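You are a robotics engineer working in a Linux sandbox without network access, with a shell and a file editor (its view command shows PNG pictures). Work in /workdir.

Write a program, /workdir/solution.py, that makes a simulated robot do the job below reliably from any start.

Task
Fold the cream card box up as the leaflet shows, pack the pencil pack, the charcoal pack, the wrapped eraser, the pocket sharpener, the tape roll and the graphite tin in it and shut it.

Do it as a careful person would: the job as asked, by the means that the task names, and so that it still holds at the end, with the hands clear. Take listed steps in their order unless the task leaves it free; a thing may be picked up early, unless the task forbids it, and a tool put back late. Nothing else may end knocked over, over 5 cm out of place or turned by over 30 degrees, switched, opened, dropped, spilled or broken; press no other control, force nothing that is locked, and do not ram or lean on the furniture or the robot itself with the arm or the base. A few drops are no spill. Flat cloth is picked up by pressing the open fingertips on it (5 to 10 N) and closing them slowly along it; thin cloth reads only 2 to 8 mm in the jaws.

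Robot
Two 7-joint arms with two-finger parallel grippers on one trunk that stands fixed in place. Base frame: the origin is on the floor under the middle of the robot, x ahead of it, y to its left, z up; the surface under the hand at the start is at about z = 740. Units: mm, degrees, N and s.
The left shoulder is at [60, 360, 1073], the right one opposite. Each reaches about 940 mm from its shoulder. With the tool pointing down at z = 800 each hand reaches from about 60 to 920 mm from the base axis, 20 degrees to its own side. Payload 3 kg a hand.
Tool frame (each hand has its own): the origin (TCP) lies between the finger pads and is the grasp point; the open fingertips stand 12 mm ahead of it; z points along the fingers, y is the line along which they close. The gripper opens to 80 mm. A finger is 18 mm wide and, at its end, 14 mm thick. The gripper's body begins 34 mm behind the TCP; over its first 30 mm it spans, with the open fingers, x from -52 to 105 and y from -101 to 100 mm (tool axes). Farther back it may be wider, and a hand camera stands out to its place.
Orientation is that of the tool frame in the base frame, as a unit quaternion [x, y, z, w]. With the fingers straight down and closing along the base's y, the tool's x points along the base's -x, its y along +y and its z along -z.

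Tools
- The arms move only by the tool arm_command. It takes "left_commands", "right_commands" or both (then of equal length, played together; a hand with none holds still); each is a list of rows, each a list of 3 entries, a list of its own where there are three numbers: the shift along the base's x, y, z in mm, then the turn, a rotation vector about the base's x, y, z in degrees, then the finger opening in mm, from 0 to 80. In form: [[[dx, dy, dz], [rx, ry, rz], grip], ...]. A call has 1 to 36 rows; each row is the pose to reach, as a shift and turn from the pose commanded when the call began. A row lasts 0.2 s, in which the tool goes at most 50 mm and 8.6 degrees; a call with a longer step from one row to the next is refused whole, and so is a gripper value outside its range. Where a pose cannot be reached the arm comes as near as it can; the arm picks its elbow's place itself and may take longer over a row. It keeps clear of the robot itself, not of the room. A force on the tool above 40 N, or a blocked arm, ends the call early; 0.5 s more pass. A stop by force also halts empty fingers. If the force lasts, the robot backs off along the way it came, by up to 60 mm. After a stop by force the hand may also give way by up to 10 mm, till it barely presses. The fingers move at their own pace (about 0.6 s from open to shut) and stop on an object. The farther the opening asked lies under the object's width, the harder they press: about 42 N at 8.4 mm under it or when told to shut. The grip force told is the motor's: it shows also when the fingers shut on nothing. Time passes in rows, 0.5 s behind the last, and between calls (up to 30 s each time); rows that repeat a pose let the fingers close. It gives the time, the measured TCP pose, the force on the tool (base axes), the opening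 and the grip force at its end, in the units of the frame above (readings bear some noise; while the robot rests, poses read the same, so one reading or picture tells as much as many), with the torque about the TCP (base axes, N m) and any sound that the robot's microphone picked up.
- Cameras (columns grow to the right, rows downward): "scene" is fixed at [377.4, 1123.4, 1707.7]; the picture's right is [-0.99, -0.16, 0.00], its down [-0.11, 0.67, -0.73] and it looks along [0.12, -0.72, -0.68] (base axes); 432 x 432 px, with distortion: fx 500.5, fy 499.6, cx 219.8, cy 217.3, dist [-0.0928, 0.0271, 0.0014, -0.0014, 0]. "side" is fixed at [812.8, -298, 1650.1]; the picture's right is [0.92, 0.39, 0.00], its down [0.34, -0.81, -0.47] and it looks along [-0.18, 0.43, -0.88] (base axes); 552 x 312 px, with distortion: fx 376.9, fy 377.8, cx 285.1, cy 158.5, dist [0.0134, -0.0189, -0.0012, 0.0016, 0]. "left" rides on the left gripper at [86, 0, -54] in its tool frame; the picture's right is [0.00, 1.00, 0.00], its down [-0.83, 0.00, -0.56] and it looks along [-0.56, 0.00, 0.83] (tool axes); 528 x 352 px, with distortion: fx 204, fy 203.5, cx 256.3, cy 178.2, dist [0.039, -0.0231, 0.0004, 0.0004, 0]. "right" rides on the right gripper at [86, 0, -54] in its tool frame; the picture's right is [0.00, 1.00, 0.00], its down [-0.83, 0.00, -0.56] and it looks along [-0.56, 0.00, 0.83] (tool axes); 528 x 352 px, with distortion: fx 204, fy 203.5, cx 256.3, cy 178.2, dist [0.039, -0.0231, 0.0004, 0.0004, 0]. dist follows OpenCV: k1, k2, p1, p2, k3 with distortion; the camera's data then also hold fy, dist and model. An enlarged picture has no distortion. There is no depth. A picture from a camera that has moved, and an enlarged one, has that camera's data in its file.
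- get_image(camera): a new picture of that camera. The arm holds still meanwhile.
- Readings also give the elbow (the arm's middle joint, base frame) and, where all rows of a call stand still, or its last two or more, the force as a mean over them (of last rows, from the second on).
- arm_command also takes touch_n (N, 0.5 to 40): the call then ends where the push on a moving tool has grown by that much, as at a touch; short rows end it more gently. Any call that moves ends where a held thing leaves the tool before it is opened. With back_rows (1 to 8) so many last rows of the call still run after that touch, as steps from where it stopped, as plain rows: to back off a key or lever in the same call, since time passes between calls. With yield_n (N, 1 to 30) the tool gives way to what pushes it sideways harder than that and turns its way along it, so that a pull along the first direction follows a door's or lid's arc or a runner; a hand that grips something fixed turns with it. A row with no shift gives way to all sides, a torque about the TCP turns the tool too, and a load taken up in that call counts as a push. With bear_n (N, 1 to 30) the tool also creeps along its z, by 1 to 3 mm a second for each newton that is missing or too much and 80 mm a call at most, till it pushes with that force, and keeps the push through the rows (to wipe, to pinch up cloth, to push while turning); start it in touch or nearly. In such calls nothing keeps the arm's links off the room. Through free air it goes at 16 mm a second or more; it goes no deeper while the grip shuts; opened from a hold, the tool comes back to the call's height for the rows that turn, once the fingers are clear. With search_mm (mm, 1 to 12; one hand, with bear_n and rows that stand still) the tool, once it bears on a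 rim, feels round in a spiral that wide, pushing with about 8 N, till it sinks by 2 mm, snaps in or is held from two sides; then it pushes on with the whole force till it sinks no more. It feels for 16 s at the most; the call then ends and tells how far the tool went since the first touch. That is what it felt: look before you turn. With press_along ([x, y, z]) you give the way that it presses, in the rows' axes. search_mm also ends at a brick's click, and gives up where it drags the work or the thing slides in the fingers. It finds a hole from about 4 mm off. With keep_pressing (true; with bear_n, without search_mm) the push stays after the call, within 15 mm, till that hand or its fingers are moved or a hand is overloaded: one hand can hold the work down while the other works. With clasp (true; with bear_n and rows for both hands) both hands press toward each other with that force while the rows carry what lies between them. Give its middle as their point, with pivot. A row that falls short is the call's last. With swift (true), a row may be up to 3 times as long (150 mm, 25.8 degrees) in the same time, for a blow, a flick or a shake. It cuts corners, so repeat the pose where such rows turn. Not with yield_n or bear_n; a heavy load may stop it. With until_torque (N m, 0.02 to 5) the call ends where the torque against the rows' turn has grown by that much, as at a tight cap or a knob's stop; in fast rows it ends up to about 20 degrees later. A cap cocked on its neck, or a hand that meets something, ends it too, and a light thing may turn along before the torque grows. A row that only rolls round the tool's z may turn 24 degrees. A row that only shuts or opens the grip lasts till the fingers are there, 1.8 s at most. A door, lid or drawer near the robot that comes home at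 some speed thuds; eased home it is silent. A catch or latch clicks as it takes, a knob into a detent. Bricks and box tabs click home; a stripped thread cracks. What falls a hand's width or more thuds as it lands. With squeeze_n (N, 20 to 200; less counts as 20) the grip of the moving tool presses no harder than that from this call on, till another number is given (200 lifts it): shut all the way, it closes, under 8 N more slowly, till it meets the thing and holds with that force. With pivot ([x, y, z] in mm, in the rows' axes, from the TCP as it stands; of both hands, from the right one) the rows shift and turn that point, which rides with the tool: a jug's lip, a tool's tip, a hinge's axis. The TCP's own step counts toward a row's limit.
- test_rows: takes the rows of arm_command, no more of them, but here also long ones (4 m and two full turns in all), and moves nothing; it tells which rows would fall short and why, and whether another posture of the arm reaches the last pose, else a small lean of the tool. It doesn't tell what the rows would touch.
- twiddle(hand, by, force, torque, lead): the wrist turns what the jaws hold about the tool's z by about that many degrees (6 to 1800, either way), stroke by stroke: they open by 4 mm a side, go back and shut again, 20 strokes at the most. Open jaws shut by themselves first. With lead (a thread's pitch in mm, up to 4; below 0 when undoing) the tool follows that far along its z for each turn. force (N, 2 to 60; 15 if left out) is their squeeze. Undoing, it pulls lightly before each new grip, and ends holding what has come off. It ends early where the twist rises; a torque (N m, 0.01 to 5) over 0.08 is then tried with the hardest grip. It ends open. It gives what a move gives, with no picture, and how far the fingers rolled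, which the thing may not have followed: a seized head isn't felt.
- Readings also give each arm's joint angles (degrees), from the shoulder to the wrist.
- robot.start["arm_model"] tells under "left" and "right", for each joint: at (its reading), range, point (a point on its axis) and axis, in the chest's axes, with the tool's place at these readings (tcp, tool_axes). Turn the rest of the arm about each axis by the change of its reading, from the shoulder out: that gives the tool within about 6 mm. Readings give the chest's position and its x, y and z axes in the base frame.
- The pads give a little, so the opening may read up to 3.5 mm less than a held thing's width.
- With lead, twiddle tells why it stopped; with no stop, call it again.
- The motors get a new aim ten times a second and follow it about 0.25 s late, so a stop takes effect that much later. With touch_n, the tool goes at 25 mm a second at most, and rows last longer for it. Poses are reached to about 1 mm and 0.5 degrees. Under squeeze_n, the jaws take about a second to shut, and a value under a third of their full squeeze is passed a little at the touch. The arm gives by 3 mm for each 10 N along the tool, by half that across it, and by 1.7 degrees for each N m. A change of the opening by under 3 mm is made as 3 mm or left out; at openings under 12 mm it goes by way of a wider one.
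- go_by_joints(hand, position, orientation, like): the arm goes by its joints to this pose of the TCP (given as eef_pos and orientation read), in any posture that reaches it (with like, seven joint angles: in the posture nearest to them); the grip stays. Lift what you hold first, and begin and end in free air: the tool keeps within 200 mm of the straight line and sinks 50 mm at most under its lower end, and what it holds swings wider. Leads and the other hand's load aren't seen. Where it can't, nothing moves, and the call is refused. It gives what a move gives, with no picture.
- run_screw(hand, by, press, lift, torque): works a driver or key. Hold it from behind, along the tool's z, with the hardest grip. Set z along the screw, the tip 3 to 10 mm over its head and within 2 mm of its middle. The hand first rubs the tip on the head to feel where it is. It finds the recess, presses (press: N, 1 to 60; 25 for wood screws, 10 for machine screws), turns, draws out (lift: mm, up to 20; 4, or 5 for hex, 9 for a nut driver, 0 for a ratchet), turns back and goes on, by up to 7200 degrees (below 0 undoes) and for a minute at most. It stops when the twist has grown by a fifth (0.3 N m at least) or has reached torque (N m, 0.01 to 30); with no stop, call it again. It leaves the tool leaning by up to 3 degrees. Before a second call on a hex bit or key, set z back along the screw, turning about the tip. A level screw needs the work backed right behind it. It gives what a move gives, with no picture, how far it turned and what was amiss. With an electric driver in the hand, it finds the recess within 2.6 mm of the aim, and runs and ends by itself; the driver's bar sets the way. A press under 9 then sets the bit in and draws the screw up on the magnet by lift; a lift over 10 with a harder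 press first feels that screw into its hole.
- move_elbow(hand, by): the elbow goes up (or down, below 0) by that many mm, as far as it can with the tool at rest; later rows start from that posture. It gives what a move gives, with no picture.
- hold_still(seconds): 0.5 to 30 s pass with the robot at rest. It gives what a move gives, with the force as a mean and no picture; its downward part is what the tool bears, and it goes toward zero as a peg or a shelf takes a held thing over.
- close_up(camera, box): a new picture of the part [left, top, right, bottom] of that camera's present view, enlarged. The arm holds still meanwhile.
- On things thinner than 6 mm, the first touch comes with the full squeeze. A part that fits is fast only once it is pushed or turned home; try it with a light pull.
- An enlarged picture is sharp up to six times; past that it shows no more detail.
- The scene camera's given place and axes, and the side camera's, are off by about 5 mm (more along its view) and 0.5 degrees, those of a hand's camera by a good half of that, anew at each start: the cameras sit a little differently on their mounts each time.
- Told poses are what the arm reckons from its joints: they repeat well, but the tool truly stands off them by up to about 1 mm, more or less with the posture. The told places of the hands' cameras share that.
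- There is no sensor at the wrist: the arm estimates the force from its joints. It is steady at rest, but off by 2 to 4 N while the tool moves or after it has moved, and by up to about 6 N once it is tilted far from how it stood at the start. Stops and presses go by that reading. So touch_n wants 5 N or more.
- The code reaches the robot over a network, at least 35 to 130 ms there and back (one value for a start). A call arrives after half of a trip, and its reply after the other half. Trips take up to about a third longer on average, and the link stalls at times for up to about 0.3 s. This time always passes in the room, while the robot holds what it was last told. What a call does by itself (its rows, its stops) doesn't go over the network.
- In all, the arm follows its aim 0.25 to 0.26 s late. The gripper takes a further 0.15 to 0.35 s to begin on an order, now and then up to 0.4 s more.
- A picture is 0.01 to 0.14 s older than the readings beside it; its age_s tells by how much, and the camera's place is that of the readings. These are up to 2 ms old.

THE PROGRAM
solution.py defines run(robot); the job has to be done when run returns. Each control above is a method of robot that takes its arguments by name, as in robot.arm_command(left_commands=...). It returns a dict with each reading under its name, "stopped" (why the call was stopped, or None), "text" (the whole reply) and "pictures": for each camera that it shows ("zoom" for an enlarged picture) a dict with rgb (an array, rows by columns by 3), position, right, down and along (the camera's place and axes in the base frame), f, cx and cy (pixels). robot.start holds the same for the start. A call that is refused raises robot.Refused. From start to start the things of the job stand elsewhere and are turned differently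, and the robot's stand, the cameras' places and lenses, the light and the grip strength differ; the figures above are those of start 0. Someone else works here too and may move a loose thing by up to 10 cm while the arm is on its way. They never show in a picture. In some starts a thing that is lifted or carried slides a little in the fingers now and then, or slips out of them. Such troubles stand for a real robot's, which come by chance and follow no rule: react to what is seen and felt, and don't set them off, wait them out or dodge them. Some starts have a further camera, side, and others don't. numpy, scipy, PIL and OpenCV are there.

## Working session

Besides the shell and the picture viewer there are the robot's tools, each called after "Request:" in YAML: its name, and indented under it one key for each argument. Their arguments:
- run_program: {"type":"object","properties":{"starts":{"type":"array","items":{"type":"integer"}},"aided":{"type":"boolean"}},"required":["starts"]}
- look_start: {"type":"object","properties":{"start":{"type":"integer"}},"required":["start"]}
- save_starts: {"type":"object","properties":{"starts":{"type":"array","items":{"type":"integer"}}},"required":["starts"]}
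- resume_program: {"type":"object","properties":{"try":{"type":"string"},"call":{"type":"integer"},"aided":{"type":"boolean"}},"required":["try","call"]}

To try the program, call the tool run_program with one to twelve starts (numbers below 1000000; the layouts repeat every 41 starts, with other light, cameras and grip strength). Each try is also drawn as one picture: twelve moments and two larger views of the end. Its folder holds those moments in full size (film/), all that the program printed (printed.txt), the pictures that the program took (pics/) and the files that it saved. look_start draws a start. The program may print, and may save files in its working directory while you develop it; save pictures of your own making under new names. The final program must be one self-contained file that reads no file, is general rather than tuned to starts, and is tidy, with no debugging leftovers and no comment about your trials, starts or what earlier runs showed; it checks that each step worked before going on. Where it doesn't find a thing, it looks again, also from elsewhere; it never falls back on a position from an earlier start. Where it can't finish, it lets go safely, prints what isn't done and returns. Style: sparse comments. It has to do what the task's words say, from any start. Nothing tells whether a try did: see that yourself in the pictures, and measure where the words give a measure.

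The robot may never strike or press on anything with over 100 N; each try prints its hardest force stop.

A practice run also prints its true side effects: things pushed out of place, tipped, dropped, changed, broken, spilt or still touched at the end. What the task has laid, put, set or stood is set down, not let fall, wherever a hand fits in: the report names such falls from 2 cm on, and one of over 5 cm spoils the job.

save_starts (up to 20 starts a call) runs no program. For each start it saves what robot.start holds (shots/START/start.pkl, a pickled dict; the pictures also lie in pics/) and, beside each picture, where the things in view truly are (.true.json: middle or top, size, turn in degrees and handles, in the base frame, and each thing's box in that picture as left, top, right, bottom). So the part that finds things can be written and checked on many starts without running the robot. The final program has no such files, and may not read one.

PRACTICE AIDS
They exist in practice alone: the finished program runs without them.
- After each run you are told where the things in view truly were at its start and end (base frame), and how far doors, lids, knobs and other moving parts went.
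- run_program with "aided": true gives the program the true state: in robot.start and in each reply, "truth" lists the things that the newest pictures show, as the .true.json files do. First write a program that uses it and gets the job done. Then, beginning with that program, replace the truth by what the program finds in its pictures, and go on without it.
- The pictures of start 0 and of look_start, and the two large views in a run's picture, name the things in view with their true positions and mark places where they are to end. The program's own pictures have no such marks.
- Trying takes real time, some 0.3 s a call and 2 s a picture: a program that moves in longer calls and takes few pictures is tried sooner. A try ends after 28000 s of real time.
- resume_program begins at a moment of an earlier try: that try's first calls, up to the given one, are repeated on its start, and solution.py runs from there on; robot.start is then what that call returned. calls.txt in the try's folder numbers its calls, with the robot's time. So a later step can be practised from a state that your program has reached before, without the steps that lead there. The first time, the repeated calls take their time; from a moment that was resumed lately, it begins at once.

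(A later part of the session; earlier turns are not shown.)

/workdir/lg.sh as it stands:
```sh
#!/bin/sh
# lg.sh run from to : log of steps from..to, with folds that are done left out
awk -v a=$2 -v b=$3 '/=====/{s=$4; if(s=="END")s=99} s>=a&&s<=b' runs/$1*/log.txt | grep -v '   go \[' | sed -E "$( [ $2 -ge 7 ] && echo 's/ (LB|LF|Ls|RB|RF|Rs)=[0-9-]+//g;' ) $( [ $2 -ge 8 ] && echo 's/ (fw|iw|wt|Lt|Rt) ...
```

```bash
cd /workdir; ./lg.sh 066_start42 14 15 170 | head -22; echo; ./lg.sh 066_start47 14 14 190 | head -14; grep -h "lid up" runs/06[36]_*/log.txt | sed -E 's/ +/ /g; s/ (LB|LF|Ls|RB|RF|Rs|fw|iw|wt)=[0-9-]+//g' | cut -c1-150
```

```text
342 610 ===== 14 raise the lid (real 923 cpu 59)
342 610 stage 16 [35 34 15 100 -11 48 -111] [-41 36 15 98 25 79 38]
347 620 look [525.9 207.4 -13.9] [216.9 372] | box[-0.8 -0.7]-0.1/0
355 642 lid up L[-0.1 44.6 210.3][1.5 -2 3.2]0 R[0.1 -73.2 25.3][1.2 1 -0.3]10 box[-1 0.3]-0.1/0 flap=2 lid=35
360 651 look [525.5 207.3 -13.6] bw=33 lid=15 [246.6 458] [12.5 30] [1.5 13] | box[-0.6 0.5]-0.4/0 flap=2 lid=16
360 651 ===== 15 fold the flap (real 1014 cpu 67)
360 651 settle 0.0 None
360 651 stage -23 [48 26 0 96 -0 58 -119] [-37 17 15 108 29 84 -46]
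360 651 !! TROUBLE the arms have no room
360 651 L[2.5 335 222.6][2.5 -2 2.2]0 R[0 -72.6 216.8][0.3 1.5 -0.7]30 box[-0.6 0.5]-0.4/0 flap=2 lid=16
370 681 over [525.5 208 -13.5] bw=33 lid=16 [477.8 974] | box[-0.5 -0.1]-0.5/0 flap=2
370 681 settle 0.0 None
370 681 stage -26 [48 25 0 96 -0 58 -119] [-36 16 15 108 29 83 -45]
370 681 !! TROUBLE the arms have no room
370 681 L[-180.1 298.1 300.2][-0.7 -1.1 2.4]0 R[-19.4 -88.3 309.7][0.9 3.2 0]30 box[-0.5 -0.1]-0.5/0 flap=2
378 702 over [525.4 208.1 -13.6] bw=32 lid=17 [463.6 972] | box[-0.3 -0.2]-0.4/0 flap=2
378 702 settle 0.0 None
378 702 stage -28 [48 25 0 96 -0 58 -118] [-36 16 15 109 29 82 -45]
378 702 !! TROUBLE the arms have no room
378 702 L[-180.4 298 299.7][1.2 -1.8 1.6]0 R[-20 -87.1 310][1.1 1.2 -0.9]30 box[-0.3 -0.2]-0.4/0 flap=2
386 722 over [525.6 207.6 -13.6] bw=31 lid=17 [493.6 979] | box[-0.7 0.2]-0.4/0 flap=2
386 722 settle 0.0 None

347 650 ===== 14 raise the lid (real 983 cpu 75)
347 650 stage 16 [35 34 15 101 -11 47 -111] [-41 35 15 100 25 79 38]
352 659 look [518.9 207.4 -14] [203 368] | box[0.4 -1.3]0.0/0
360 682 lid up L[-0.1 44.8 210.6][-1.9 1.4 2.2]0 R[-0 -72.6 25.3][-0.7 -0.5 -2.8]10 box[0.9 0.9]0.0/0
365 690 look [520.7 209.1 -14] bw=4 lid=18 [296.1 519] [18.8 28] [3.8 16] | box[-0.4 -1.3]0.0/0 flap=1
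365 690 !! TROUBLE the back wall stands at 4 degrees
365 690 L[-2 332.3 223][-2 2.9 2.4]0 R[-1.6 -75.3 216.6][-0.4 0.3 -1.1]31 box[-0.4 -1.3]0.0/0 flap=1
373 708 over [518.2 209.3 -14.3] bw=4 lid=18 [564.8 1100] | box[2 -0.8]0.3/0 flap=1
373 708 stage 16 [35 33 15 100 -11 48 -110] [-41 34 15 99 25 80 38]
378 731 look [519.6 209.1 -14.2] bw=3 lid=19 [195.3 386] | box[0.7 -1]0.2/0 flap=1
386 755 lid up L[-0.2 44.6 210.7][-2.4 2.2 0.9]0 R[-0.6 -73.5 24.8][1.5 -0.5 -0.3]10 box[1.4 0.2]0.2/0
391 764 look [522.1 209.9 -14.1] bw=4 lid=19 [291.8 517] [17 28] [2.6 16] | box[-0.9 -1.2]0.1/0 flap=1
391 764 !! TROUBLE the back wall stands at 4 degrees
391 764 L[-1.5 332.9 222.9][-2.6 1.8 2.4]0 R[-3.1 -74.8 217.2][0.2 0.8 -0.1]29 box[-0.9 -1.2]0.1/0 flap=1
335 601 lid up L[ -0.4 44.7 210.4][-0.1 2.6 -0.7]0 R[ 0.7 -73.2 24.4][ 0.3 -3.2 -0.5]9 box[0.3 0.9]-0.4/0 flap=2 lid=12
379 683 lid up L[ -1. 44.8 210.4][-3.3 -0. 0.2]0 R[ -0.7 -73.6 24.7][-1.5 0.1 1.7]9 box[ 0.7 -0.4]0.3/0 flap=2 lid=12
431 771 lid up L[ -0.8 44.5 210.4][2.7 0.2 0.2]0 R[ -0.4 -73.8 24.9][3.2 1.8 1.7]9 box[-0.9 -0.4]-0.2/0 flap=2 lid=12
346 622 lid up L[ 0. 44.8 210.9][2.6 2.6 1.9]0 R[ -0.7 -74. 25.4][ 0.4 -1.4 0.7]9 box[-1.5 0.7]-0.0/0 flap=2 lid=12
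380 684 lid up L[ -0.2 44.6 210.6][ 1.1 4.3 -1.8]0 R[ 0.7 -73.7 24.5][ 0.9 -2.3 0.5]10 box[-0.5 -0.1]0.2/0 flap=2 lid=12
355 642 lid up L[ -0.1 44.6 210.3][ 1.5 -2. 3.2]0 R[ 0.1 -73.2 25.3][ 1.2 1. -0.3]10 box[-1. 0.3]-0.1/0 flap=2 lid=35
344 605 lid up L[ 0.2 44.4 209.9][-0.6 1.8 0.3]0 R[ -0.1 -74. 25.1][-0. -0.5 0.7]9 box[ 0.2 -0.8]0.2/0 flap=2 lid=12
358 647 lid up L[ -0.7 44.8 211.2][ 0.6 -2.3 0.7]0 R[ -0.2 -73.6 25.2][-0.9 -1.2 -1.3]10 box[-1.2 1.4]0.1/0 flap=2 lid=12
360 682 lid up L[ -0.1 44.8 210.6][-1.9 1.4 2.2]0 R[ -0. -72.6 25.3][-0.7 -0.5 -2.8]10 box[0.9 0.9]0.0/0
386 755 lid up L[ -0.2 44.6 210.7][-2.4 2.2 0.9]0 R[ -0.6 -73.5 24.8][ 1.5 -0.5 -0.3]10 box[1.4 0.2]0.2/0
412 826 lid up L[ -0.4 44.2 209.9][-2.2 0.3 1.3]0 R[ 1. -73.4 25.2][ 0.2 -0.6 0.2]10 box[-0.1 -0.1]0.3/0
438 894 lid up L[ 0. 44.7 210.8][-2. 1.8 1.9]0 R[ -0.3 -73.2 25.1][ 0.2 0.3 -0.4]10 box[-0.5 0.3]0.2/0
335 610 lid up L[ 0.1 44.6 210.5][2.6 0.5 1.8]0 R[ -0.3 -74.1 25.6][-2. -2.5 -0.9]10 box[-0.4 -0.6]0.1/0 flap=2 lid=12
449 815 lid up L[ -0.1 45.1 209.7][-2.3 2.8 3.6]0 R[ -0.2 -73.3 24.8][-0.8 -1.5 1.9]9 box[0.5 0.6]0.1/0 flap=2 lid=12
405 731 lid up L[ -0.3 44.6 210.4][-0.9 3.8 -0.1]0 R[ -0. -73.6 25.6][-2.1 -2.5 0. ]9 box[-0.2 -0.1]-0.1/0 flap=2 lid=12
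378 647 lid up L[ -0.3 45. 210.3][0.4 3.8 0.5]0 R[ -0.4 -74. 25.3][ 2.2 -1.3 1.1]10 box[-0.1 -0.4]-0.1/0 flap=2 lid=12
346 612 lid up L[ -0. 45.2 210.7][-1.3 -0.6 -2.7]0 R[ -0.3 -73.2 24.7][-1.4 -3. -0.3]9 box[-0.3 0.3]-0.3/0 flap=2 lid=12
363 665 lid up L[ -0.7 44.4 210.5][1.3 3. 0.2]0 R[ -0.1 -73.8 24.5][ 0.3 -0.5 -0.7]10 box[-0.4 -0. ]-0.5/0 flap=2 lid=12
```

```bash
cd /workdir && wc -l prog/*.py && ls runs | tail -20
```

```text
  210 prog/a_geo.py
  218 prog/b_see.py
  139 prog/c_find.py
  246 prog/d_arm.py
  183 prog/e_paths.py
  310 prog/f_job.py
  433 prog/g_steps.py
   15 prog/h_run.py
 1754 total
061_start25
062_start2
063_start10
063_start16
063_start19
063_start24
063_start35
063_start8
064_start10
065_start19
066_start42
066_start44
066_start45
066_start47
066_start48
066_start50
066_start52
066_start54
066_start55
066_start56
```

```bash
cd /workdir && cat prog/a_geo.py
```

```text
"""Fold the card box as its leaflet shows, pack the six goods and shut it.

Box frame: origin on the table under the middle of the base, +y toward the lid,
+x toward the box's right side. A hand pose is (fingertip point, rotation, opening).
"""
import itertools
import re
from contextlib import suppress
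from functools import partial

import cv2
import numpy as np
from scipy.optimize import minimize
from scipy.spatial.transform import Rotation

HANDS = ('left', 'right')
OTHER = {'left': 'right', 'right': 'left'}
SIDE = {-1: 'left', 1: 'right'}
END = {-1: 'front', 1: 'back'}
TIP = np.array([0.0, 0.0, 12.0])
TABLE = 740
CARD = 2.6
MID = CARD / 2


class Trouble(Exception):
    """A step did not go as planned."""


def vec(*values):
    return np.array(values, float)


def sin(a):
    return np.sin(np.radians(a))


def cos(a):
    return np.cos(np.radians(a))


def wrap(a, period=360):
    return (a + period / 2) % period - period / 2


def norm(v):
    return np.linalg.norm(v, axis=-1)


def turn(rotvec):
    return cv2.Rodrigues(np.radians(np.asarray(rotvec, float)))[0]


def rotvec(matrix):
    return Rotation.from_matrix(matrix).as_rotvec(degrees=True)


def rx(a):
    return turn((a, 0, 0))


def ry(a):
    return turn((0, a, 0))


def rz(a):
    return turn((0, 0, a))


def tool(yaw, lean=0):
    """Fingers down, camera toward yaw; lean moves the wrist to the camera's side."""
    return rz(yaw) @ ry(lean) @ rx(180)


def shifted(pose, x=0, y=0, z=0):
    return (pose[0] + vec(x, y, z), *pose[1:])


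def opened(pose, opening):
    return (pose[0], pose[1], opening)


def between(a, b, u):
    return a[0] + u * (b[0] - a[0]), turn(u * rotvec(b[1] @ a[1].T)) @ a[1], b[2]


def flipped(path):
    return [(p, r @ rz(180), g) for p, r, g in path]


def either_way(path):
    return [path, flipped(path)]


def as_chosen(make_pose, plain, chosen):
    """make_pose with the hand turned half round, if the chosen pose is that against the plain one."""
    if np.allclose(plain[1], chosen[1], atol=.5):
        return make_pose
    return lambda *args: flipped([make_pose(*args)])[0]


def corners(xs, ys, zs):
    return np.array(list(itertools.product(xs, ys, zs)), float)


# ---------------------------------------------------------------- the box

class Panel:
    def __init__(self, parent, pivot, axis, outline):
        self.parent, self.pivot, self.axis = parent, vec(*pivot, MID), vec(*axis, 0)
        self.outline = np.array(outline, float)
        run = np.roll(self.outline, -1, 0) - self.outline
        self.normals = np.c_[run[:, 1], -run[:, 0]] / norm(run)[:, None]
        self.normals *= np.sign(self.normals[0] @ (self.outline[0] - self.outline.mean(0)))
        self.offsets = (self.normals * self.outline).sum(1)
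        self.rim = np.array([(*(p + d * u), *n) for p, d, n in zip(self.outline, run, self.normals)
                             for k in [max(1, round(norm(d) / 5))] for u in (np.arange(k) + .5) / k])

    def holds(self, xy):
        return (xy @ self.normals.T - self.offsets).max(-1) < 0


def make_panels():
    def whole(half):
        return half + [(-x, y) for x, y in half[::-1]]

    panels = {
        'base': Panel(None, (0, 0), (1, 0), whole([(101.5, -76.5), (101.5, 76.5)])),
        'front wall': Panel('base', (0, -76.5), (-1, 0), whole([(102.5, -76.5), (102.5, -123.6)])),
        'wall top': Panel('front wall', (0, -123.6), (-1, 0), whole([(98.5, -123.6), (98.5, -130.3)])),
        'inner wall': Panel('wall top', (0, -130.3), (-1, 0), whole([(98.5, -130.3), (96, -175.2)])),
        'back wall': Panel('base', (0, 76.5), (1, 0), whole([(102, 76.5), (102, 123.6)])),
        'lid': Panel('back wall', (0, 123.6), (1, 0), whole([(97.5, 123.6), (97.5, 266.8)])),
        'flap': Panel('lid', (0, 266.8), (1, 0), whole([(92, 266.8), (81, 305.5)])),
    }
    for m, name in SIDE.items():
        for part, parent, (x, y), axis, outline in (
                ('side', 'base', (101.5, 0), (0, -m),
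                 [(101.5, -73.2), (148.5, -73.2), (148.5, 73.2), (101.5, 73.2)]),
                ('front ear', f'{name} side', (125, -73.2), (-1, 0),
                 [(104.5, -73.2), (146.8, -73.2), (146.8, -112), (137, -132.8), (104.5, -132.8)]),
                ('back ear', f'{name} side', (125, 73.2), (1, 0),
                 [(104.5, 73.2), (146.8, 73.2), (146.8, 107), (137, 128), (104.5, 128)]),
                ('tab', 'inner wall', (56, -175.2), (-1, 0),
                 [(39.5, -175.2), (72.5, -175.2), (72.5, -178), (39.5, -178)]),
                ('wing', 'lid', (96.8, 195), (0, -m),
                 [(96.8, 130), (104, 131.5), (113, 136), (122, 146), (136.2, 172), (136.2, 245), (96.8, 260)])):
            panels[f'{name} {part}'] = Panel(parent, (m * x, y), axis, [(m * u, v) for u, v in outline])
    return panels


PANELS = make_panels()
NAMES = list(PANELS)
RIM = np.vstack([p.rim for p in PANELS.values()])
RIM_PANEL = np.concatenate([[i] * len(p.rim) for i, p in enumerate(PANELS.values())])


def hinged(folds):
    """Rotation and shift of each panel in the box frame, for fold angles by name."""
    frames = {'base': (np.eye(3), np.zeros(3))}
    for name in NAMES[1:]:
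        panel = PANELS[name]
        r, t = frames[panel.parent]
        if folds.get(name):
            fold = turn(panel.axis * folds[name])
            r, t = r @ fold, r @ (panel.pivot - fold @ panel.pivot) + t
        frames[name] = r, t
    return frames


def on_panel(folds, name, point, rotation, opening):
    """A hand pose given in a panel's flat coordinates, carried along by the folds."""
    r, t = hinged(folds)[name]
    return r @ point + t, r @ rotation, opening


class Box:
    def __init__(self, place, folds=()):
        self.place, self.folds = vec(*place), dict(folds)
        self.origin, self.axes = vec(*place[:2], TABLE), rz(place[2])

    def at(self, place):
        return Box(place, self.folds)

    def folded(self, folds):
        return Box(self.place, {**self.folds, **folds})

    def world(self, points):
        return np.asarray(points, float) @ self.axes.T + self.origin

    def local(self, points):
        return (np.asarray(points, float) - self.origin) @ self.axes

    def tcp(self, pose):
        r = self.axes @ pose[1]
        return self.world(pose[0]) - r @ TIP, r

    def frames(self):
        frames = hinged(self.folds).values()
        return self.axes @ np.array([r for r, _ in frames]), self.world([t for _, t in frames])

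    def rim(self):
        """Points along the edges of all panels, in the base frame."""
        r, t = self.frames()
        return np.einsum('nij,nj->ni', r[RIM_PANEL, :, :2], RIM[:, :2]) + t[RIM_PANEL]

    def top(self):
        return max(self.rim()[:, 2].max(), TABLE + 60)
```

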